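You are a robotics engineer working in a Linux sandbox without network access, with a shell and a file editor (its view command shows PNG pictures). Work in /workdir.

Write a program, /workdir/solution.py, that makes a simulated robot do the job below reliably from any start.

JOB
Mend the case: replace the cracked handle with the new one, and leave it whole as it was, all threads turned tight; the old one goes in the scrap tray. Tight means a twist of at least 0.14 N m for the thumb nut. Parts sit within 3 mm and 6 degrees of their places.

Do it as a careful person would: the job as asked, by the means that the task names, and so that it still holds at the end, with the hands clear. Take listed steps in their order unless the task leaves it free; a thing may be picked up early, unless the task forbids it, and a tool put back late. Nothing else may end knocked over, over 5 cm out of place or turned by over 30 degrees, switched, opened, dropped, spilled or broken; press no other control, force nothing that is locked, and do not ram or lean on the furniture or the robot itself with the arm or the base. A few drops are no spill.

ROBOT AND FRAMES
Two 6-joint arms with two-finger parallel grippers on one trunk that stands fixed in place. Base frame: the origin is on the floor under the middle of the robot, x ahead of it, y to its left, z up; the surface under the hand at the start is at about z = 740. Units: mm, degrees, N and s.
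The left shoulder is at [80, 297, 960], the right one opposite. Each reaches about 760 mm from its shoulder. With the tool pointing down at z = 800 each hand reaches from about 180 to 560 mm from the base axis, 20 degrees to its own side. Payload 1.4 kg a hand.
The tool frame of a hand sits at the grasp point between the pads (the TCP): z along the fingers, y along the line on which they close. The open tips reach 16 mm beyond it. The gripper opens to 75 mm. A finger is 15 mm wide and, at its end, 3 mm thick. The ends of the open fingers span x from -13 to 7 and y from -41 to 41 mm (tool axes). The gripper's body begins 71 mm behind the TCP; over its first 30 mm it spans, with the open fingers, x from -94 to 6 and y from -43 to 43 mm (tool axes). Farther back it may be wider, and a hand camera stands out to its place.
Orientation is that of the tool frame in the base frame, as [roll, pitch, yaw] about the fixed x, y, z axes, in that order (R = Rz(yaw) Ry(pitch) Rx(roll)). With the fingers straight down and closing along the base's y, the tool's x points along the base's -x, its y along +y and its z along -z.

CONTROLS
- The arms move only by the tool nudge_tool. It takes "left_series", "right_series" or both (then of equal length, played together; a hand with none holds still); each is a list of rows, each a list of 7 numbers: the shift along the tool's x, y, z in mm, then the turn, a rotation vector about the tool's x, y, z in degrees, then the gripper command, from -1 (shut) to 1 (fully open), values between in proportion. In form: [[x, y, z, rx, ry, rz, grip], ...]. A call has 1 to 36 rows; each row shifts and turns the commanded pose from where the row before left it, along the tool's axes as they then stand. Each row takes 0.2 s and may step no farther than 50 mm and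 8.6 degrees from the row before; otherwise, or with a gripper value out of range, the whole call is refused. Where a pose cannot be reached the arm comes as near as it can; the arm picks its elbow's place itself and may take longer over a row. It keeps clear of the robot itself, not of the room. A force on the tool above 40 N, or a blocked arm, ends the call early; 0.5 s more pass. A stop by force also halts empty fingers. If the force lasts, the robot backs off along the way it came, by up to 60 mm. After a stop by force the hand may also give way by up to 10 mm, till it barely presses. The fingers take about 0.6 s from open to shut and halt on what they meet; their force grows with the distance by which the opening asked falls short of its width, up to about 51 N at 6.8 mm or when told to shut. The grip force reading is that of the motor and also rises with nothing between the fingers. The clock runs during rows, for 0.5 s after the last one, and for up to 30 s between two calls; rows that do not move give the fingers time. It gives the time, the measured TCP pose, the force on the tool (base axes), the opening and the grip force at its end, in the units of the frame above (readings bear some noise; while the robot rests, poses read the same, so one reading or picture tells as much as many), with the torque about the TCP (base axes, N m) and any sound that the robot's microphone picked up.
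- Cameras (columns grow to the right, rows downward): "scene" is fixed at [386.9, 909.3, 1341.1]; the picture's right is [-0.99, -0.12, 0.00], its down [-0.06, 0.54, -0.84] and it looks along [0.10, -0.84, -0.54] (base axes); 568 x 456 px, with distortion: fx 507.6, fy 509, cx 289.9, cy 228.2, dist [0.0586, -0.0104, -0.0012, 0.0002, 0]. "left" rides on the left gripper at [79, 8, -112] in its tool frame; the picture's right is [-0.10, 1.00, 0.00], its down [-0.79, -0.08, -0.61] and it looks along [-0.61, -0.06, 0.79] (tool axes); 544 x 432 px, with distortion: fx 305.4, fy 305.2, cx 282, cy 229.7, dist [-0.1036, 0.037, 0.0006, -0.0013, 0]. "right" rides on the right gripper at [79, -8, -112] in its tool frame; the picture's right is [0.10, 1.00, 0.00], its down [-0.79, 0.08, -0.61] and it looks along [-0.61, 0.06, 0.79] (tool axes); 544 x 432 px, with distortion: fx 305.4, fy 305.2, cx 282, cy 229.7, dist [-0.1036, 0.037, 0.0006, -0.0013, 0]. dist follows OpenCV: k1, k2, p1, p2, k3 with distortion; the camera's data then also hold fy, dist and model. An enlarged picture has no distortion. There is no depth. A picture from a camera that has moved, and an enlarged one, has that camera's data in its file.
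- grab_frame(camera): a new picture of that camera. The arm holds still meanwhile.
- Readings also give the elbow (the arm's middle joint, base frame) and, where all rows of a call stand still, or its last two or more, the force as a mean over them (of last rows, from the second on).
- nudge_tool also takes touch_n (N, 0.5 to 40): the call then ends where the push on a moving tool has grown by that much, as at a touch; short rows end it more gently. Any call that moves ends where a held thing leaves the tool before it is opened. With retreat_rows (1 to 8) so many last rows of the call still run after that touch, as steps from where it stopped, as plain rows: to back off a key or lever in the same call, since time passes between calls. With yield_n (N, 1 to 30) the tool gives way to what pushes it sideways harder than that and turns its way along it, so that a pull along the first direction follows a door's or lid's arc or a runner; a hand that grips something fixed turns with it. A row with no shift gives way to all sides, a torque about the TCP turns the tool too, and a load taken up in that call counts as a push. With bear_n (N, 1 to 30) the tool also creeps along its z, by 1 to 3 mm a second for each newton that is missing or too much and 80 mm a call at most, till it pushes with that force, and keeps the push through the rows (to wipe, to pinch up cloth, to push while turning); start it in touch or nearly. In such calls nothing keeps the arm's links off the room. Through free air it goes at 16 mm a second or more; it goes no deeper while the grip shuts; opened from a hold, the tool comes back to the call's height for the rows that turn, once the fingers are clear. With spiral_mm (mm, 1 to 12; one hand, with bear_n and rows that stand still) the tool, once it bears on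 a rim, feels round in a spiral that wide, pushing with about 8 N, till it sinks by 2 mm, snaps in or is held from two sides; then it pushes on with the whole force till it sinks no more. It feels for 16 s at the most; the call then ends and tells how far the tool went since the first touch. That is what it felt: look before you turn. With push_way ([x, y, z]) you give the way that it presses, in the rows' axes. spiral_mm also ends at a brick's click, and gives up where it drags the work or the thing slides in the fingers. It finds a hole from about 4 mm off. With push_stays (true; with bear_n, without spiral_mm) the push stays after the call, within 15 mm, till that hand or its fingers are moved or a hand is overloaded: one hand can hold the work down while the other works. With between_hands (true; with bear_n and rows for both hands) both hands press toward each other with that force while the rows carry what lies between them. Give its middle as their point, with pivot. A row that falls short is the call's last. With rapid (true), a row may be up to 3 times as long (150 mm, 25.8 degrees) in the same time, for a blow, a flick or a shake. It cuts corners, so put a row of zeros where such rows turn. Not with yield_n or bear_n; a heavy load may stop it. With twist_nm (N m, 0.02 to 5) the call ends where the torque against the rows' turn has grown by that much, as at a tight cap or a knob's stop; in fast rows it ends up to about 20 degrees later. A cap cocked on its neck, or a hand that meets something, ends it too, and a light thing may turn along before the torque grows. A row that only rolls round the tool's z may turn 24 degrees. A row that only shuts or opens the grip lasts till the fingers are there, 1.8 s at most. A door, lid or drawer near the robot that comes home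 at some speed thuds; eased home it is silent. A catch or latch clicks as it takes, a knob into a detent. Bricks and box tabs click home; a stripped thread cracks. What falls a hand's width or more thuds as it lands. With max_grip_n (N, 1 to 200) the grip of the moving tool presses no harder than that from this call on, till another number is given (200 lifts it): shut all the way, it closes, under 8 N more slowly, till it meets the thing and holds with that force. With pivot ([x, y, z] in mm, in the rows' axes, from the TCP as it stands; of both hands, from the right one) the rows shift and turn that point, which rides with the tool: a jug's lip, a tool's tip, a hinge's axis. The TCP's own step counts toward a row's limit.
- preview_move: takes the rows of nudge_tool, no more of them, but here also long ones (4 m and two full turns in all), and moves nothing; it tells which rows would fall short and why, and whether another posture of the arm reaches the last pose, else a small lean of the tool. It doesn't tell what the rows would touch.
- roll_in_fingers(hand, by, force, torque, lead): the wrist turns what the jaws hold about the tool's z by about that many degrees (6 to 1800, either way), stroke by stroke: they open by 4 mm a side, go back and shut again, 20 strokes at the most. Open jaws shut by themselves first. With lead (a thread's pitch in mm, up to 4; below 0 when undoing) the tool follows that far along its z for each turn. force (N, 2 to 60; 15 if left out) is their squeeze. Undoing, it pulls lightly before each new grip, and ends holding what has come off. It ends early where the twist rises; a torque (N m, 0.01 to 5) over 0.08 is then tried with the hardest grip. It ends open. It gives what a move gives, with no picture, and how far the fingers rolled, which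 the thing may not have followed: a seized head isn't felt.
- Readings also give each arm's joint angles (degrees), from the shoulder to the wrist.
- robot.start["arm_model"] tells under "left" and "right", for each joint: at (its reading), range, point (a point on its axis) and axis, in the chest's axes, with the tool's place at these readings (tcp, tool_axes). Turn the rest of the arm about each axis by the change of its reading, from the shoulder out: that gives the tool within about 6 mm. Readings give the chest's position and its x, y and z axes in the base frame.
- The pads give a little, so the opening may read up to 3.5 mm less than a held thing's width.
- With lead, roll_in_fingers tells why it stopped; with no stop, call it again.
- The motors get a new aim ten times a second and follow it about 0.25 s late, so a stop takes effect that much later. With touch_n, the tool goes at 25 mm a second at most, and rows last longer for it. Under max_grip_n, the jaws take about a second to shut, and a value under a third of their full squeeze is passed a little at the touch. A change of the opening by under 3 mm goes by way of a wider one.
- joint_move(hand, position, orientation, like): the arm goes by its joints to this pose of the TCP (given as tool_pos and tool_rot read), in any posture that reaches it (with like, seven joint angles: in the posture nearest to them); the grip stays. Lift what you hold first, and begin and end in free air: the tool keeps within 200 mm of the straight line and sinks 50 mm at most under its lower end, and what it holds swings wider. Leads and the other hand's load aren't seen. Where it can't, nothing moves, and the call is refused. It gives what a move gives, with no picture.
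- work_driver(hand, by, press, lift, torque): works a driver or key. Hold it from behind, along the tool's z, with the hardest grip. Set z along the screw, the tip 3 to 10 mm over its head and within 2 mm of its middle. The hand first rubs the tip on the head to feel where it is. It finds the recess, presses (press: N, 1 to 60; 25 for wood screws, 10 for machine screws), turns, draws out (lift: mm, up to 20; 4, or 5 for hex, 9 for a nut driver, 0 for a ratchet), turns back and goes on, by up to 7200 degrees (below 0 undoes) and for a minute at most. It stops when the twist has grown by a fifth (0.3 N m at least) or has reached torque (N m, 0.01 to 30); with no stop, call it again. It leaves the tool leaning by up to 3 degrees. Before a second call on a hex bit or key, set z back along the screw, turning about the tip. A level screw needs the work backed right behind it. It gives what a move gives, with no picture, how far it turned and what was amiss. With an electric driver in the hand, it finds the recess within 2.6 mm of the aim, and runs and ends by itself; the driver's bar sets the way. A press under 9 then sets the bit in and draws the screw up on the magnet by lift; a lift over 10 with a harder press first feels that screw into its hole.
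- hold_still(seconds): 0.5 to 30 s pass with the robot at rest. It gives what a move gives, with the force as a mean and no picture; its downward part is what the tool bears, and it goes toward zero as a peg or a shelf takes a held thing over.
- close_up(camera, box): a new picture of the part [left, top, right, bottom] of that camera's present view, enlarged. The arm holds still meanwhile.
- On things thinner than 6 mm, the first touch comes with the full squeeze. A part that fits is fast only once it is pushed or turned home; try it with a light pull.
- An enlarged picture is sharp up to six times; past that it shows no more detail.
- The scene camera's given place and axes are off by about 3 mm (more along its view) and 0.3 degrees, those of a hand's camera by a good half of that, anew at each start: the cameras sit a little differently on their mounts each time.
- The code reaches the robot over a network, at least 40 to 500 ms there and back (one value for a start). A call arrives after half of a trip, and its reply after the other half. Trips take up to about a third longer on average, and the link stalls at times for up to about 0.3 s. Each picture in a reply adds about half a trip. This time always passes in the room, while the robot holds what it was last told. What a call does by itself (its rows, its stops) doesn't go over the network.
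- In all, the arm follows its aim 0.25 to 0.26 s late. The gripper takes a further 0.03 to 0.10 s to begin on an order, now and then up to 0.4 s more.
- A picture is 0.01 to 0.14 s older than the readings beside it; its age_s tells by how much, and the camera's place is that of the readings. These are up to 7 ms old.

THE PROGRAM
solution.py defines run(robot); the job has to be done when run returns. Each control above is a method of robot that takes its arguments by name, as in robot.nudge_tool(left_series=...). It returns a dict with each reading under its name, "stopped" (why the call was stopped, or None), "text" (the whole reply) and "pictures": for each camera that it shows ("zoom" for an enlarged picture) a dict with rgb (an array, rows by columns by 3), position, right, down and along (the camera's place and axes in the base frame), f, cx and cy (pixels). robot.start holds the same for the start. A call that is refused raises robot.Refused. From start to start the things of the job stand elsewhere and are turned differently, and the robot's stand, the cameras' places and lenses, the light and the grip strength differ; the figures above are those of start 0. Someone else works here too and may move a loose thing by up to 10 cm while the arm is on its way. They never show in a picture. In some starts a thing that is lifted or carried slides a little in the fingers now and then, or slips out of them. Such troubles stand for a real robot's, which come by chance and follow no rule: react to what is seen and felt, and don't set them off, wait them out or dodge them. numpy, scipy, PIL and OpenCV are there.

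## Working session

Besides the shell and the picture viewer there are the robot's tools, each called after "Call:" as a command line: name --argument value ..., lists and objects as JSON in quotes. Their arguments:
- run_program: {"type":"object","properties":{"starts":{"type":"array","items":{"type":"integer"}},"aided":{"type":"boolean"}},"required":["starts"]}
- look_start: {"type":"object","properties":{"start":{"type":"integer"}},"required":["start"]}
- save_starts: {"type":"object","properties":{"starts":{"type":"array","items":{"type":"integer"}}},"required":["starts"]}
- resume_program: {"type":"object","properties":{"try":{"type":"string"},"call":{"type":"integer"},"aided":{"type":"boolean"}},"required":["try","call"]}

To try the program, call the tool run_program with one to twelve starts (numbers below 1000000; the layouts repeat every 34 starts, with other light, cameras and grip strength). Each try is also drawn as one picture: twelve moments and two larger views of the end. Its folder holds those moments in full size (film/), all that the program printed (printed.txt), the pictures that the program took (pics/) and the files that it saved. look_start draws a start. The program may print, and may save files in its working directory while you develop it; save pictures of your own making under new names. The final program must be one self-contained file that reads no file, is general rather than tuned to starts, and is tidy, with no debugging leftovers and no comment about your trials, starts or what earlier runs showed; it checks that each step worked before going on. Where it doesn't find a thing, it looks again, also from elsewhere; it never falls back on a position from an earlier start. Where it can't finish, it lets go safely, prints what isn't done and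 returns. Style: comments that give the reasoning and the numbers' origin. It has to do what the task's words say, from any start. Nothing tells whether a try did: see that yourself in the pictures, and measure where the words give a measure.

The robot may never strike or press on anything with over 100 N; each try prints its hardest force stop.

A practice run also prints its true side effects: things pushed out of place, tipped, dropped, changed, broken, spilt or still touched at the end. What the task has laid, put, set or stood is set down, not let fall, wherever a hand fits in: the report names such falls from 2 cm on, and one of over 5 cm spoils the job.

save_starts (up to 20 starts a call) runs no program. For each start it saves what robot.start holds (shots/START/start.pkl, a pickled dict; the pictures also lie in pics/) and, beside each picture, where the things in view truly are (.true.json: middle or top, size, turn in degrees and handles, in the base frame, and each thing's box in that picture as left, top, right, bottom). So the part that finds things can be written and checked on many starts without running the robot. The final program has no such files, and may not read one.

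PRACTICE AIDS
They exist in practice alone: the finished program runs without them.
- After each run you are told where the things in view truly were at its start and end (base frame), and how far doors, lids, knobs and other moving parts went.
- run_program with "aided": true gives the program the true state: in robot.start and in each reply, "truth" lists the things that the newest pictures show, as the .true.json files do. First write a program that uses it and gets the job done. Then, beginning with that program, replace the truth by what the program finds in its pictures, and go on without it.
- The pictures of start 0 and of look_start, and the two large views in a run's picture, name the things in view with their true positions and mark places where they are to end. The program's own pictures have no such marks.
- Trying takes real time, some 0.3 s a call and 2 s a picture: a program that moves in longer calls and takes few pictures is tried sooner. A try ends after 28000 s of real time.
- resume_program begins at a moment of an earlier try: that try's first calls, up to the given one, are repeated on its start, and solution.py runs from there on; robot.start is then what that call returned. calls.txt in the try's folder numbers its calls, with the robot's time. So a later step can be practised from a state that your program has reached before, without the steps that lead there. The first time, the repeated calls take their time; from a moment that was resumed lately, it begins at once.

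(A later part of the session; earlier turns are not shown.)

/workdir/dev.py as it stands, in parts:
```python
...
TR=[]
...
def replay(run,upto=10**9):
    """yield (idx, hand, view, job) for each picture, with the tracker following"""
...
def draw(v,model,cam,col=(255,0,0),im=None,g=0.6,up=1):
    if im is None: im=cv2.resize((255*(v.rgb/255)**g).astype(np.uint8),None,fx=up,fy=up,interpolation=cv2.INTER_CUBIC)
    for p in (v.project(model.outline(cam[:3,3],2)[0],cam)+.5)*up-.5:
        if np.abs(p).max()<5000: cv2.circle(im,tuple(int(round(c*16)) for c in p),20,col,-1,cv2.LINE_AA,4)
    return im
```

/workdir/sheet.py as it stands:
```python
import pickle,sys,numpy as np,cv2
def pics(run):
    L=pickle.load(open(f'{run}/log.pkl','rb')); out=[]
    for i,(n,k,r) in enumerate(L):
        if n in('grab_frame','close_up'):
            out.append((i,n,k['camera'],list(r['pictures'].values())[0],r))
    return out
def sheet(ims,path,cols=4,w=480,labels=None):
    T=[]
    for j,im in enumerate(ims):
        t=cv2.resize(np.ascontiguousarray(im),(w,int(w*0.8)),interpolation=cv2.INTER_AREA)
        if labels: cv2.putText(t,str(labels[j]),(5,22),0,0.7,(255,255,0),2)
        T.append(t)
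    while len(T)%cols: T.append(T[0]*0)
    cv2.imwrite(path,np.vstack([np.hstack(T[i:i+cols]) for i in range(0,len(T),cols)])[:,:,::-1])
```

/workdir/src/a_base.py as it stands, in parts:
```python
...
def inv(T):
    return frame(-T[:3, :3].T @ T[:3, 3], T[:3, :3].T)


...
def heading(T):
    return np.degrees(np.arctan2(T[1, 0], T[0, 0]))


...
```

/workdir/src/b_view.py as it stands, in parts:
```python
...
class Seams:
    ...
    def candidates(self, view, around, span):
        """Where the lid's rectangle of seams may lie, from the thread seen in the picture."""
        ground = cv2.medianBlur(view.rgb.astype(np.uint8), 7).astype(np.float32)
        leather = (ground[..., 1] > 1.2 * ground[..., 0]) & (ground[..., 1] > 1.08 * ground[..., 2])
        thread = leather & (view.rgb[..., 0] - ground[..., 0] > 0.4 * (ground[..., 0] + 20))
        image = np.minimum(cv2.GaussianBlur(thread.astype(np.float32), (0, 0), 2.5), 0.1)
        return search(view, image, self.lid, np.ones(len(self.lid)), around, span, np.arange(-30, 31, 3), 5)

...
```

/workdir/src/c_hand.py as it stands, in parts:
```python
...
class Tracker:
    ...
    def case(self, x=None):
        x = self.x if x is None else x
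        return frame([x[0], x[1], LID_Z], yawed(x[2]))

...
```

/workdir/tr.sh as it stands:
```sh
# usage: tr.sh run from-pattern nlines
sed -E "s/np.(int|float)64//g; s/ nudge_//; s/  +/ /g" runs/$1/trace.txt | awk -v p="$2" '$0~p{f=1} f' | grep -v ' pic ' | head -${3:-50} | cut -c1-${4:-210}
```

Call:
run_program --starts '[71,97,96,74,78,83,104,116,141,205,333,1000]'

```text
start 71: the program ran to its end; ended at 327 s after 187 calls; force stops 0; side effects: none; picture: runs/019_start71/film.png
truly, at the start (base frame, mm): handle middle [391.0, 186.0, 765.0], turned -173.0 degrees; thumb nut middle [465.0, 100.0, 853.0], turned -90.0 degrees; thumb nut middle [465.0, -100.0, 853.0], turned -90.0 degrees; cracked handle middle [465.0, 0.0, 865.0], turned -90.0 degrees; scrap tray top [415.0, -245.0, 744.0], turned -90.0 degrees; case middle [463.0, 0.0, 796.0], turned -90.0 degrees; scrap tray middle [415.0, -245.0, 755.0], turned -90.0 degrees; leather ring middle [355.0, -440.0, 746.0], turned -90.0 degrees; leather ring middle [435.0, -440.0, 746.0], turned -90.0 degrees; steel washer middle [515.0, -432.0, 744.0], turned -90.0 degrees
truly, at the end (base frame, mm): handle middle [391.0, 186.0, 765.0], turned -173.0 degrees; thumb nut middle [424.0, 99.0, 847.0], turned -158.0 degrees; thumb nut middle [423.0, -101.0, 847.0], turned -155.0 degrees; cracked handle middle [417.0, -245.0, 769.0], turned -180.0 degrees; scrap tray top [415.0, -245.0, 744.0], turned -90.0 degrees; leather ring middle [355.0, -440.0, 746.0], turned -90.0 degrees; scrap tray middle [415.0, -245.0, 755.0], turned -90.0 degrees; rubber end cap middle [340.0, -525.0, 759.0], turned -90.0 degrees; leather ring middle [435.0, -440.0, 746.0], turned -90.0 degrees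; plug stand middle [340.0, -525.0, 748.0], turned -90.0 degrees; leather ring middle [420.0, -515.0, 746.0], turned -90.0 degrees; steel washer middle [515.0, -432.0, 744.0], turned -90.0 degrees; maul head middle [510.0, -515.0, 770.0], turned -90.0 degrees; case middle [463.0, 0.0, 796.0], turned -90.0 degrees
Stopped: no hand can carry the new handle to its place. Not done: set the new handle on the studs; screw on the left thumb nut; screw on the right thumb nut; check that both thumb nuts are tight.

start 97: the program ran to its end; ended at 742 s after 365 calls; force stops 0; side effects: none; picture: runs/019_start97/film.png
truly, at the start (base frame, mm): handle middle [461.0, 211.0, 765.0], turned 15.0 degrees; thumb nut middle [465.0, 50.0, 853.0], turned -90.0 degrees; thumb nut middle [465.0, -150.0, 853.0], turned -90.0 degrees; cracked handle middle [465.0, -50.0, 865.0], turned -90.0 degrees; scrap tray top [415.0, -295.0, 744.0], turned -90.0 degrees; scrap tray middle [415.0, -295.0, 755.0], turned -90.0 degrees; case middle [463.0, -50.0, 796.0], turned -90.0 degrees; leather ring middle [355.0, -490.0, 746.0], turned -90.0 degrees; leather ring middle [435.0, -490.0, 746.0], turned -90.0 degrees; steel washer middle [515.0, -482.0, 744.0], turned -90.0 degrees; plug stand middle [340.0, -575.0, 748.0], turned -90.0 degrees; leather ring middle [420.0, -565.0, 746.0], turned -90.0 degrees
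truly, at the end (base frame, mm): handle middle [464.0, -51.0, 865.0], turned -90.0 degrees; thumb nut middle [465.0, 50.0, 853.0], turned -94.0 degrees; thumb nut middle [464.0, -150.0, 853.0], turned -74.0 degrees; cracked handle middle [415.0, -294.0, 769.0], turned 180.0 degrees; scrap tray top [415.0, -295.0, 744.0], turned -90.0 degrees; scrap tray middle [415.0, -295.0, 755.0], turned -90.0 degrees; leather ring middle [355.0, -490.0, 746.0], turned -90.0 degrees; leather ring middle [435.0, -490.0, 746.0], turned -90.0 degrees; rubber end cap middle [340.0, -575.0, 759.0], turned -90.0 degrees; plug stand middle [340.0, -575.0, 748.0], turned -90.0 degrees; case middle [463.0, -50.0, 796.0], turned -90.0 degrees; leather ring middle [420.0, -565.0, 746.0], turned -90.0 degrees; steel washer middle [515.0, -482.0, 744.0], turned -90.0 degrees; maul head middle [510.0, -565.0, 770.0], turned -90.0 degrees
The case is mended.

start 96: the program ran to its end; ended at 690 s after 360 calls; force stops 0; side effects: none; picture: runs/019_start96/film.png
truly, at the start (base frame, mm): handle middle [446.0, 429.0, 765.0], turned -5.0 degrees; thumb nut middle [465.0, 250.0, 853.0], turned -90.0 degrees; thumb nut middle [465.0, 50.0, 853.0], turned -90.0 degrees; cracked handle middle [465.0, 150.0, 865.0], turned -90.0 degrees; scrap tray top [415.0, -95.0, 744.0], turned -90.0 degrees; scrap tray middle [415.0, -95.0, 755.0], turned -90.0 degrees; case middle [463.0, 150.0, 796.0], turned -90.0 degrees; leather ring middle [355.0, -290.0, 746.0], turned -90.0 degrees; leather ring middle [435.0, -290.0, 746.0], turned -90.0 degrees; steel washer middle [515.0, -282.0, 744.0], turned -90.0 degrees
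truly, at the end (base frame, mm): handle middle [466.0, 150.0, 865.0], turned -90.0 degrees; thumb nut middle [466.0, 250.0, 853.0], turned -83.0 degrees; thumb nut middle [465.0, 50.0, 853.0], turned -86.0 degrees; cracked handle middle [413.0, -96.0, 769.0], turned -1.0 degrees; scrap tray top [415.0, -95.0, 744.0], turned -90.0 degrees; rubber end cap middle [340.0, -375.0, 759.0], turned -90.0 degrees; leather ring middle [355.0, -290.0, 746.0], turned -90.0 degrees; plug stand middle [340.0, -375.0, 748.0], turned -90.0 degrees; leather ring middle [420.0, -365.0, 746.0], turned -90.0 degrees; leather ring middle [435.0, -290.0, 746.0], turned -90.0 degrees; case middle [464.0, 150.0, 796.0], turned -90.0 degrees; maul head middle [510.0, -365.0, 770.0], turned -90.0 degrees; maul core middle [465.0, -510.0, 850.0], turned -90.0 degrees; scrap tray middle [415.0, -95.0, 755.0], turned -90.0 degrees; steel washer middle [515.0, -282.0, 744.0], turned -90.0 degrees
The case is mended.

start 74: the program ran to its end; ended at 1114 s after 561 calls; force stops 0; side effects: none; picture: runs/019_start74/film.png
truly, at the start (base frame, mm): handle middle [470.0, 377.0, 765.0], turned 16.0 degrees; thumb nut middle [515.0, 250.0, 853.0], turned -90.0 degrees; thumb nut middle [515.0, 50.0, 853.0], turned -90.0 degrees; cracked handle middle [515.0, 150.0, 865.0], turned -90.0 degrees; scrap tray top [465.0, -95.0, 744.0], turned -90.0 degrees; case middle [513.0, 150.0, 796.0], turned -90.0 degrees; scrap tray middle [465.0, -95.0, 755.0], turned -90.0 degrees; leather ring middle [405.0, -290.0, 746.0], turned -90.0 degrees; leather ring middle [485.0, -290.0, 746.0], turned -90.0 degrees; rubber end cap middle [390.0, -375.0, 759.0], turned -90.0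 degrees
truly, at the end (base frame, mm): handle middle [512.0, 151.0, 865.0], turned -91.0 degrees; thumb nut middle [512.0, 250.0, 853.0], turned 55.0 degrees; thumb nut middle [511.0, 50.0, 853.0], turned -102.0 degrees; cracked handle middle [462.0, -101.0, 769.0], turned -1.0 degrees; scrap tray top [465.0, -95.0, 744.0], turned -90.0 degrees; rubber end cap middle [390.0, -375.0, 759.0], turned -90.0 degrees; leather ring middle [405.0, -290.0, 746.0], turned -90.0 degrees; plug stand middle [390.0, -375.0, 748.0], turned -90.0 degrees; leather ring middle [470.0, -365.0, 746.0], turned -90.0 degrees; leather ring middle [485.0, -290.0, 746.0], turned -90.0 degrees; case middle [510.0, 150.0, 796.0], turned -90.0 degrees; scrap tray middle [465.0, -95.0, 755.0], turned -90.0 degrees; maul core middle [515.0, -510.0, 850.0], turned -90.0 degrees; maul head middle [560.0, -365.0, 770.0], turned -90.0 degrees; steel washer middle [565.0, -282.0, 744.0], turned -90.0 degrees
the right thumb nut is not where it should be; looking for it.
The case is mended.

start 78: the program ran to its end; ended at 728 s after 414 calls; force stops 0; side effects: none; picture: runs/019_start78/film.png
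truly, at the start (base frame, mm): handle middle [501.0, 294.0, 765.0], turned -8.0 degrees; thumb nut middle [465.0, 200.0, 853.0], turned -90.0 degrees; thumb nut middle [465.0, 0.0, 853.0], turned -90.0 degrees; cracked handle middle [465.0, 100.0, 865.0], turned -90.0 degrees; scrap tray top [415.0, -145.0, 744.0], turned -90.0 degrees; case middle [463.0, 100.0, 796.0], turned -90.0 degrees; scrap tray middle [415.0, -145.0, 755.0], turned -90.0 degrees; leather ring middle [355.0, -340.0, 746.0], turned -90.0 degrees; leather ring middle [435.0, -340.0, 746.0], turned -90.0 degrees; rubber end cap middle [340.0, -425.0, 759.0], turned -90.0 degrees; steel washer middle [515.0, -332.0, 744.0], turned -90.0 degrees; plug stand middle [340.0, -425.0, 748.0], turned -90.0 degrees; leather ring middle [420.0, -415.0, 746.0], turned -90.0 degrees
truly, at the end (base frame, mm): handle middle [464.0, 101.0, 865.0], turned -90.0 degrees; thumb nut middle [464.0, 201.0, 853.0], turned -81.0 degrees; thumb nut middle [464.0, 1.0, 853.0], turned -15.0 degrees; cracked handle middle [411.0, -144.0, 769.0], turned -180.0 degrees; scrap tray top [415.0, -145.0, 744.0], turned -90.0 degrees; leather ring middle [355.0, -340.0, 746.0], turned -90.0 degrees; rubber end cap middle [340.0, -425.0, 759.0], turned -90.0 degrees; plug stand middle [340.0, -425.0, 748.0], turned -90.0 degrees; leather ring middle [435.0, -340.0, 746.0], turned -90.0 degrees; leather ring middle [420.0, -415.0, 746.0], turned -90.0 degrees; scrap tray middle [415.0, -145.0, 755.0], turned -90.0 degrees; maul head middle [510.0, -415.0, 770.0], turned -90.0 degrees; steel washer middle [515.0, -332.0, 744.0], turned -90.0 degrees; case middle [463.0, 101.0, 796.0], turned -90.0 degrees; maul core middle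 [465.0, -560.0, 850.0], turned -90.0 degrees
The case is mended.

start 83: the program ran to its end; ended at 679 s after 372 calls; force stops 0; side effects: none; picture: runs/019_start83/film.png
truly, at the start (base frame, mm): handle middle [304.0, 194.0, 765.0], turned -11.0 degrees; thumb nut middle [415.0, 100.0, 853.0], turned -90.0 degrees; thumb nut middle [415.0, -100.0, 853.0], turned -90.0 degrees; cracked handle middle [415.0, 0.0, 865.0], turned -90.0 degrees; scrap tray top [365.0, -245.0, 744.0], turned -90.0 degrees; case middle [413.0, 0.0, 796.0], turned -90.0 degrees; scrap tray middle [365.0, -245.0, 755.0], turned -90.0 degrees; leather ring middle [305.0, -440.0, 746.0], turned -90.0 degrees; leaflet middle [673.0, 28.0, 873.0], turned -84.0 degrees
truly, at the end (base frame, mm): handle middle [415.0, 0.0, 865.0], turned -90.0 degrees; thumb nut middle [415.0, 100.0, 853.0], turned -87.0 degrees; thumb nut middle [415.0, -100.0, 853.0], turned -87.0 degrees; cracked handle middle [365.0, -246.0, 769.0], turned 180.0 degrees; scrap tray top [365.0, -245.0, 744.0], turned -90.0 degrees; scrap tray middle [365.0, -245.0, 755.0], turned -90.0 degrees; leather ring middle [305.0, -440.0, 746.0], turned -90.0 degrees; leather ring middle [385.0, -440.0, 746.0], turned -90.0 degrees; rubber end cap middle [290.0, -525.0, 759.0], turned -90.0 degrees; plug stand middle [290.0, -525.0, 748.0], turned -90.0 degrees; leather ring middle [370.0, -515.0, 746.0], turned -90.0 degrees; steel washer middle [465.0, -432.0, 744.0], turned -90.0 degrees; maul head middle [460.0, -515.0, 770.0], turned -90.0 degrees; case middle [413.0, 0.0, 796.0], turned -90.0 degrees; maul core middle [415.0, -660.0, 850.0], turned -90.0 degrees
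The case is mended.

start 104: the program ran to its end; ended at 681 s after 376 calls; force stops 0; side effects: none; picture: runs/019_start104/film.png
truly, at the start (base frame, mm): handle middle [432.0, 291.0, 765.0], turned 4.0 degrees; thumb nut middle [415.0, 100.0, 853.0], turned -90.0 degrees; thumb nut middle [415.0, -100.0, 853.0], turned -90.0 degrees; cracked handle middle [415.0, 0.0, 865.0], turned -90.0 degrees; scrap tray top [365.0, -245.0, 744.0], turned -90.0 degrees; case middle [413.0, 0.0, 796.0], turned -90.0 degrees; scrap tray middle [365.0, -245.0, 755.0], turned -90.0 degrees; leather ring middle [305.0, -440.0, 746.0], turned -90.0 degrees; leather ring middle [385.0, -440.0, 746.0], turned -90.0 degrees
truly, at the end (base frame, mm): handle middle [415.0, 0.0, 865.0], turned -90.0 degrees; thumb nut middle [415.0, 99.0, 853.0], turned -79.0 degrees; thumb nut middle [415.0, -101.0, 853.0], turned -76.0 degrees; cracked handle middle [365.0, -246.0, 769.0], turned 180.0 degrees; scrap tray top [365.0, -245.0, 744.0], turned -90.0 degrees; scrap tray middle [365.0, -245.0, 755.0], turned -90.0 degrees; leather ring middle [305.0, -440.0, 746.0], turned -90.0 degrees; leather ring middle [385.0, -440.0, 746.0], turned -90.0 degrees; rubber end cap middle [290.0, -525.0, 759.0], turned -90.0 degrees; plug stand middle [290.0, -525.0, 748.0], turned -90.0 degrees; steel washer middle [465.0, -432.0, 744.0], turned -90.0 degrees; leather ring middle [370.0, -515.0, 746.0], turned -90.0 degrees; maul head middle [460.0, -515.0, 770.0], turned -90.0 degrees; case middle [414.0, -1.0, 796.0], turned -90.0 degrees; maul core middle [415.0, -660.0, 850.0], turned -90.0 degrees
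The case is mended.

start 116: the program ran to its end; ended at 16 s after 11 calls; force stops 0; side effects: none; picture: runs/019_start116/film.png
truly, at the start (base frame, mm): handle middle [517.0, 345.0, 765.0], turned 139.0 degrees; thumb nut middle [515.0, 200.0, 853.0], turned -90.0 degrees; thumb nut middle [515.0, 0.0, 853.0], turned -90.0 degrees; cracked handle middle [515.0, 100.0, 865.0], turned -90.0 degrees; scrap tray top [465.0, -145.0, 744.0], turned -90.0 degrees; scrap tray middle [465.0, -145.0, 755.0], turned -90.0 degrees; case middle [513.0, 100.0, 796.0], turned -90.0 degrees; leather ring middle [405.0, -340.0, 746.0], turned -90.0 degrees; leather ring middle [485.0, -340.0, 746.0], turned -90.0 degrees; rubber end cap middle [390.0, -425.0, 759.0], turned -90.0 degrees; plug stand middle [390.0, -425.0, 748.0], turned -90.0 degrees
truly, at the end (base frame, mm): handle middle [517.0, 345.0, 765.0], turned 139.0 degrees; thumb nut middle [515.0, 200.0, 853.0], turned -90.0 degrees; thumb nut middle [515.0, 0.0, 853.0], turned -90.0 degrees; cracked handle middle [515.0, 100.0, 865.0], turned -90.0 degrees; scrap tray top [465.0, -145.0, 744.0], turned -90.0 degrees; leather ring middle [405.0, -340.0, 746.0], turned -90.0 degrees; rubber end cap middle [390.0, -425.0, 759.0], turned -90.0 degrees; plug stand middle [390.0, -425.0, 748.0], turned -90.0 degrees; leather ring middle [485.0, -340.0, 746.0], turned -90.0 degrees; leather ring middle [470.0, -415.0, 746.0], turned -90.0 degrees; scrap tray middle [465.0, -145.0, 755.0], turned -90.0 degrees; case middle [513.0, 100.0, 796.0], turned -90.0 degrees; maul head middle [560.0, -415.0, 770.0], turned -90.0 degrees; steel washer middle [565.0, -332.0, 744.0], turned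 -90.0 degrees; maul core middle [515.0, -560.0, 850.0], turned -90.0 degrees
Stopped: the left hand's camera did not find the case. Not done: find the case; take off the left thumb nut; take off the right thumb nut; put the cracked handle in the scrap tray; set the new handle on the studs; screw on the left thumb nut; screw on the right thumb nut; check that both thumb nuts are tight.

start 141: the program ran to its end; ended at 819 s after 379 calls; force stops 0; side effects: none; picture: runs/019_start141/film.png
truly, at the start (base frame, mm): handle middle [464.0, 292.0, 765.0], turned -149.0 degrees; thumb nut middle [415.0, 150.0, 853.0], turned -90.0 degrees; thumb nut middle [415.0, -50.0, 853.0], turned -90.0 degrees; cracked handle middle [415.0, 50.0, 865.0], turned -90.0 degrees; scrap tray top [365.0, -195.0, 744.0], turned -90.0 degrees; case middle [413.0, 50.0, 796.0], turned -90.0 degrees; scrap tray middle [365.0, -195.0, 755.0], turned -90.0 degrees; leather ring middle [305.0, -390.0, 746.0], turned -90.0 degrees; leather ring middle [385.0, -390.0, 746.0], turned -90.0 degrees; steel washer middle [465.0, -382.0, 744.0], turned -90.0 degrees
truly, at the end (base frame, mm): handle middle [414.0, 50.0, 865.0], turned 90.0 degrees; thumb nut middle [415.0, 150.0, 853.0], turned -78.0 degrees; thumb nut middle [414.0, -50.0, 853.0], turned -76.0 degrees; cracked handle middle [366.0, -195.0, 769.0], turned -180.0 degrees; scrap tray top [365.0, -195.0, 744.0], turned -90.0 degrees; leather ring middle [305.0, -390.0, 746.0], turned -90.0 degrees; scrap tray middle [365.0, -195.0, 755.0], turned -90.0 degrees; leather ring middle [385.0, -390.0, 746.0], turned -90.0 degrees; rubber end cap middle [290.0, -475.0, 759.0], turned -90.0 degrees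; plug stand middle [290.0, -475.0, 748.0], turned -90.0 degrees; leather ring middle [370.0, -465.0, 746.0], turned -90.0 degrees; steel washer middle [465.0, -382.0, 744.0], turned -90.0 degrees; maul head middle [460.0, -465.0, 770.0], turned -90.0 degrees; case middle [413.0, 50.0, 796.0], turned -90.0 degrees; maul core middle [415.0, -610.0, 850.0], turned -90.0 degrees
The case is mended.

start 205: the program ran to its end; ended at 701 s after 371 calls; force stops 0; side effects: none; picture: runs/019_start205/film.png
truly, at the start (base frame, mm): handle middle [385.0, 408.0, 765.0], turned -11.0 degrees; thumb nut middle [415.0, 250.0, 853.0], turned -90.0 degrees; thumb nut middle [415.0, 50.0, 853.0], turned -90.0 degrees; cracked handle middle [415.0, 150.0, 865.0], turned -90.0 degrees; scrap tray top [365.0, -95.0, 744.0], turned -90.0 degrees; leather ring middle [385.0, -290.0, 746.0], turned -90.0 degrees; maul head middle [460.0, -365.0, 770.0], turned -90.0 degrees; leather ring middle [370.0, -365.0, 746.0], turned -90.0 degrees; steel washer middle [465.0, -282.0, 744.0], turned -90.0 degrees; leather ring middle [305.0, -290.0, 746.0], turned -90.0 degrees; rubber end cap middle [290.0, -375.0, 759.0], turned -90.0 degrees; plug stand middle [290.0, -375.0, 748.0], turned -90.0 degrees; maul core middle [415.0, -510.0, 850.0], turned -90.0 degrees; scrap tray middle [365.0, -95.0, 755.0], turned -90.0 degrees; case middle [413.0, 150.0, 796.0], turned -90.0 degrees; pattern card middle [694.0, -350.0, 873.0], turned -90.0 degrees
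truly, at the end (base frame, mm): handle middle [412.0, 150.0, 865.0], turned -89.0 degrees; thumb nut middle [411.0, 251.0, 853.0], turned -80.0 degrees; thumb nut middle [413.0, 51.0, 853.0], turned -86.0 degrees; cracked handle middle [364.0, -100.0, 769.0], turned -1.0 degrees; scrap tray top [365.0, -95.0, 744.0], turned -90.0 degrees; rubber end cap middle [290.0, -375.0, 759.0], turned -90.0 degrees; leather ring middle [305.0, -290.0, 746.0], turned -90.0 degrees; plug stand middle [290.0, -375.0, 748.0], turned -90.0 degrees; leather ring middle [385.0, -290.0, 746.0], turned -90.0 degrees; leather ring middle [370.0, -365.0, 746.0], turned -90.0 degrees; case middle [411.0, 151.0, 796.0], turned -90.0 degrees; maul head middle [460.0, -365.0, 770.0], turned -90.0 degrees; maul core middle [415.0, -510.0, 850.0], turned -90.0 degrees; steel washer middle [465.0, -282.0, 744.0], turned -90.0 degrees; scrap tray middle [365.0, -95.0, 755.0], turned -90.0 degrees
The case is mended.

start 333: the program ran to its end; ended at 745 s after 406 calls; force stops 0; side effects: none; picture: runs/019_start333/film.png
truly, at the start (base frame, mm): handle middle [293.0, 249.0, 765.0], turned -14.0 degrees; thumb nut middle [415.0, 150.0, 853.0], turned -90.0 degrees; thumb nut middle [415.0, -50.0, 853.0], turned -90.0 degrees; cracked handle middle [415.0, 50.0, 865.0], turned -90.0 degrees; scrap tray top [365.0, -195.0, 744.0], turned -90.0 degrees; case middle [413.0, 50.0, 796.0], turned -90.0 degrees; scrap tray middle [365.0, -195.0, 755.0], turned -90.0 degrees; leaflet middle [658.0, 118.0, 873.0], turned -94.0 degrees; leather ring middle [305.0, -390.0, 746.0], turned -90.0 degrees; leather ring middle [385.0, -390.0, 746.0], turned -90.0 degrees
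truly, at the end (base frame, mm): handle middle [414.0, 50.0, 865.0], turned -90.0 degrees; thumb nut middle [414.0, 150.0, 853.0], turned -77.0 degrees; thumb nut middle [414.0, -50.0, 853.0], turned -80.0 degrees; cracked handle middle [362.0, -197.0, 769.0], turned -180.0 degrees; scrap tray top [365.0, -195.0, 744.0], turned -90.0 degrees; leather ring middle [305.0, -390.0, 746.0], turned -90.0 degrees; rubber end cap middle [290.0, -475.0, 759.0], turned -90.0 degrees; scrap tray middle [365.0, -195.0, 755.0], turned -90.0 degrees; leather ring middle [385.0, -390.0, 746.0], turned -90.0 degrees; plug stand middle [290.0, -475.0, 748.0], turned -90.0 degrees; leather ring middle [370.0, -465.0, 746.0], turned -90.0 degrees; steel washer middle [465.0, -382.0, 744.0], turned -90.0 degrees; maul head middle [460.0, -465.0, 770.0], turned -90.0 degrees; case middle [412.0, 50.0, 796.0], turned -90.0 degrees; maul core middle [415.0, -610.0, 850.0], turned -90.0 degrees
The case is mended.

start 1000: the program ran to its end; ended at 807 s after 439 calls; force stops 0; side effects: none; picture: runs/019_start1000/film.png
truly, at the start (base frame, mm): handle middle [517.0, 345.0, 765.0], turned 139.0 degrees; thumb nut middle [515.0, 200.0, 853.0], turned -90.0 degrees; thumb nut middle [515.0, 0.0, 853.0], turned -90.0 degrees; cracked handle middle [515.0, 100.0, 865.0], turned -90.0 degrees; scrap tray top [465.0, -145.0, 744.0], turned -90.0 degrees; scrap tray middle [465.0, -145.0, 755.0], turned -90.0 degrees; case middle [513.0, 100.0, 796.0], turned -90.0 degrees; leather ring middle [405.0, -340.0, 746.0], turned -90.0 degrees; leather ring middle [485.0, -340.0, 746.0], turned -90.0 degrees; rubber end cap middle [390.0, -425.0, 759.0], turned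 -90.0 degrees; plug stand middle [390.0, -425.0, 748.0], turned -90.0 degrees
truly, at the end (base frame, mm): handle middle [513.0, 100.0, 865.0], turned 89.0 degrees; thumb nut middle [514.0, 200.0, 853.0], turned -74.0 degrees; thumb nut middle [513.0, 0.0, 853.0], turned -51.0 degrees; cracked handle middle [468.0, -141.0, 769.0], turned -179.0 degrees; scrap tray top [465.0, -145.0, 744.0], turned -90.0 degrees; leather ring middle [405.0, -340.0, 746.0], turned -90.0 degrees; rubber end cap middle [390.0, -425.0, 759.0], turned -90.0 degrees; plug stand middle [390.0, -425.0, 748.0], turned -90.0 degrees; leather ring middle [485.0, -340.0, 746.0], turned -90.0 degrees; leather ring middle [470.0, -415.0, 746.0], turned -90.0 degrees; scrap tray middle [465.0, -145.0, 755.0], turned -90.0 degrees; case middle [512.0, 100.0, 796.0], turned -90.0 degrees; maul head middle [560.0, -415.0, 770.0], turned -90.0 degrees; steel washer middle [565.0, -332.0, 744.0], turned -90.0 degrees; maul core middle [515.0, -560.0, 850.0], turned -90.0 degrees
The case is mended.
```

```bash
cd /workdir; sh tr.sh 019_start116 '.' 30 200; echo; sh tr.sh 019_start71 'mark 5' 14 200; echo; grep -E '^(>>|==)' runs/019_start74/trace.txt | sed -E "s/np.(int|float)64//g; s/ \[\]//" | grep -v -E '>> (held)' | cut -c1-110 | awk '!/>> (undo|screw) .* True/ || 0' | head -90
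```

```text
#1 r t 2.0 [258.4, -299.7, 1000.7] [-179.8, -0.5, 180.0] F [2.9, 0.5, 1.8] M -0.05 gap 75.0 0.0 
#2 l t 5.5 [334.4, 69.3, 1050.7] [-179.9, 19.9, 179.9] F [-3.1, 3.7, -3.2] M -0.1 gap 75.1 0.0 
 seams NONE []
#5 l t 7.7 [351.7, 29.0, 1020.9] [179.8, 15.5, 179.8] F [-4.2, 6.4, -4.8] M 0.0 gap 75.1 0.1 
 seams NONE []
#7 l t 10.3 [348.8, 199.7, 1049.0] [179.5, 19.7, -179.9] F [2.2, -2.3, 3.7] M 0.03 gap 75.1 0.1 
 seams NONE []
#9 l t 13.1 [270.9, 50.6, 1031.2] [-179.5, 10.5, 179.8] F [2.7, -2.3, 1.6] M -0.05 gap 75.1 0.0 
 seams NONE []
#11 l t 15.9 [258.9, 300.6, 999.0] [179.6, -0.4, -179.8] F [1.8, -0.6, 0.5] M 0.05 gap 75.1 0.1 

== mark 5 call 182
#183 r t 321.5 [410.4, -248.7, 919.8] [-171.6, 12.5, -177.8] F [-0.2, -0.9, -1.2] M 0.0 gap 33.6 0.0 
#184 r t 323.4 [247.3, -308.3, 1002.3] [-176.8, -2.9, 179.4] F [4.5, -0.7, 2.5] M -0.03 gap 33.6 0.1 
#185 l t 324.6 [343.7, 252.2, 1020.5] [-179.3, 9.2, 177.7] F [-4.3, 1.5, -3.0] M -0.07 gap 75.0 0.1 
 seams 46 True [0, 0, 0, 46] 5 [455.45 16.74 0.27] [ 2.36 -1.2 -0.74 -0.01 -0.4 1.72]
>> seek find_new_handle [381.47 183.97 740. ] 7.338057178557162 1.0
#187 l t 326.8 [269.4, 301.0, 1001.0] [179.7, 2.9, 178.9] F [3.7, 0.0, 2.5] M 0.04 gap 75.0 0.0 

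== mark 8 call 4
>> plan left thumb nut left (10, (-96.18692291671269), 180)
>> pull 14 0.1500133039561149 18.9
>> pull 14 0.05999058574001026 18.5
>> pull 14 6.56291018355607 18.5
>> nut held [ 1.44 -0.02 19.24] [-39.4  102.93  32.45]
>> parked [-41.35 100.64   0.58]
== mark 7 call 87
>> plan right thumb nut left (30, (-87.54747754261545), 120)
>> plan right thumb nut left (30, (-87.77259741023416), 120)
== LOST the right thumb nut is not where it should be
>> plan right thumb nut left (30, (-77.7926899155136), 110)
>> plan right thumb nut left (30, (-77.82086211982778), 110)
>> pull 14 0.28073009776970537 18.6
>> pull 14 0.3373462980234372 18.6
>> pull 14 0.18453066973788168 18.8
>> pull 14 6.476008413328259 18.5
>> nut held [ 4.69 -0.06 19.75] [ -42.5  -102.67   27.25]
>> parked [-42.24 -99.63   0.83]
== mark 6 call 228
>> seek find_tray [ 480.11 -106.28  740.  ] -1.1341059020787683 0.8255813953488372
>> plan cracked handle left 180 40 0
>> took 14.8
>> lifted 14.8
>> carried 14.8
>> tray again [-0.13  3.94  0.  ] 0.25
>> down [ 483.71 -108.89  743.26]
>> in tray [5.21 6.16 0.  ] 0.42528735632183906
== mark 5 call 261
>> seek find_new_handle [488.45 369.57 740.  ] 14.543601186185215 0.8636363636363636
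>> plan new handle left 0 10 10
>> plan new handle left 0 10 10
>> refit [491.83 369.53 740.  ] 14.44865777092067 0.7238095238095238
>> refit [489.33 368.85 740.  ] 14.312500472443363 0.696078431372549
>> took 14.8
>> lifted 14.8
>> carried 14.8
>> above [ 0.44  0.87 14.61  1.24  0.87 14.34]
>> pressed 6 [-2.85 -3.05 13.57  0.06 -3.07 12.29]
>> pressed 6 [-1.   -1.96 13.45 -0.22 -1.97 11.39]
>> pressed 6 [-0.75 -1.82 13.36 -0.22 -1.83 11.53]
>> pressed 13.0 [1.01 0.93 6.97 0.01 0.92 6.16]
>> pressed 20.0 [ 0.79  0.72  0.88 -0.    0.72  0.31]
>> seated [0.68 1.15 0.   0.   0.   0.53] 0.9576271186440678
== mark 4 call 304
>> plan left thumb nut left (10, (-85.3870917094401), 170)
>> nut held [-1.08 -0.02 19.01] [-0.85 97.69 29.  ]
>> over [-0.08 99.87 18.56]
>> pull 14 0.02615926646830502 18.8
>> tighten True 0.7528921620132711 -0.01152740936484542 18.8
== mark 3 call 392
>> plan right thumb nut left (30, (-77.71281205755434), 110)
>> nut held [ 5.31  0.08 20.46] [  6.65 -99.62  25.54]
>> over [   0.28 -100.06   15.47]
>> pull 14 10.197641290984095 18.3
>> nut held [ 5.13 -0.04 20.95] [  10.46 -100.08   26.44]
>> over [   0.39 -100.33   17.07]
>> pull 14 10.29541829582259 18.3
>> nut held [ 4.99 -0.09 21.48] [ -0.95 -95.96  31.26]
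>> over [  -1.07 -100.17   15.22]
>> pull 14 0.021306104462887276 18.3
>> tighten False 44.99361477166979 14.662187800179769 18.6
>> screw 7.2 False 0.6342156102318282 19.1
>> tighten True 5.282715171479739 0.7847122255829198 18.7
== mark 2 call 544
>> plan left thumb nut left (10, (-75.67016758298381), 150)
>> tighten True 2.335097946428527 0.6149134707017057 18.5
== mark 1 call 559
```

```bash
cd /workdir && python - <<'E'
from dev import *
ims=[]
for i,h,v,j in replay('runs/019_start116'):
    if len(ims)<1:
        im=v.rgb.astype(np.uint8).copy()
        for c in j.tracker.SEAMS.candidates(v,j.tracker.case(),160): print(c[:3,3],heading(c)); 
        ground = cv2.medianBlur(v.rgb.astype(np.uint8), 7).astype(np.float32)
        leather = (ground[..., 1] > 1.2 * ground[..., 0]) & (ground[..., 1] > 1.08 * ground[..., 2])
        thread = leather & (v.rgb[..., 0] - ground[..., 0] > 0.4 * (ground[..., 0] + 20))
        ims=[im,np.stack([thread*255,leather*100+thread*155,thread*255],-1).astype(np.uint8)]
        print(np.median(ground[leather],0))
for i,h,v,j in replay('runs/019_start71'):
    if i==186:
        ims.append(draw(v,j.tracker.SEAMS,inv(j.tracker.case())@v.pose))
    if i>170: print(i,h.name,TR[-1])
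cv2.imwrite('v/a.png',np.hstack(ims)[:,:,::-1])
E
```

```text
[338.   94.  838.8] 3.0000000000000004
[482.   90.  838.8] 3.0000000000000004
[482.  110.  838.8] 3.0000000000000004
[482.   70.  838.8] 3.0000000000000004
[342.   74.  838.8] 3.0000000000000004
[47. 63. 43.]
172 right ('   seams', np.int64(47), np.True_, [47, 47, 47, 47], np.int64(0), array([474.51,   7.67,   1.32]), array([0.18, 1.1 , 0.15, 0.2 , 0.13, 0.23]))
182 right ('   seams', np.int64(57), np.True_, [57, 57, 57, 55], np.int64(0), array([473.92,   7.83,   1.33]), array([ 0.32,  1.07, -0.33,  0.14,  0.07,  0.21]))
186 left ('   seams', np.int64(47), np.True_, [0, 0, 0, 47], np.int64(5), array([455.26,  16.89,   0.31]), array([ 2.44, -1.21, -0.81,  0.  , -0.4 ,  1.84]))
```

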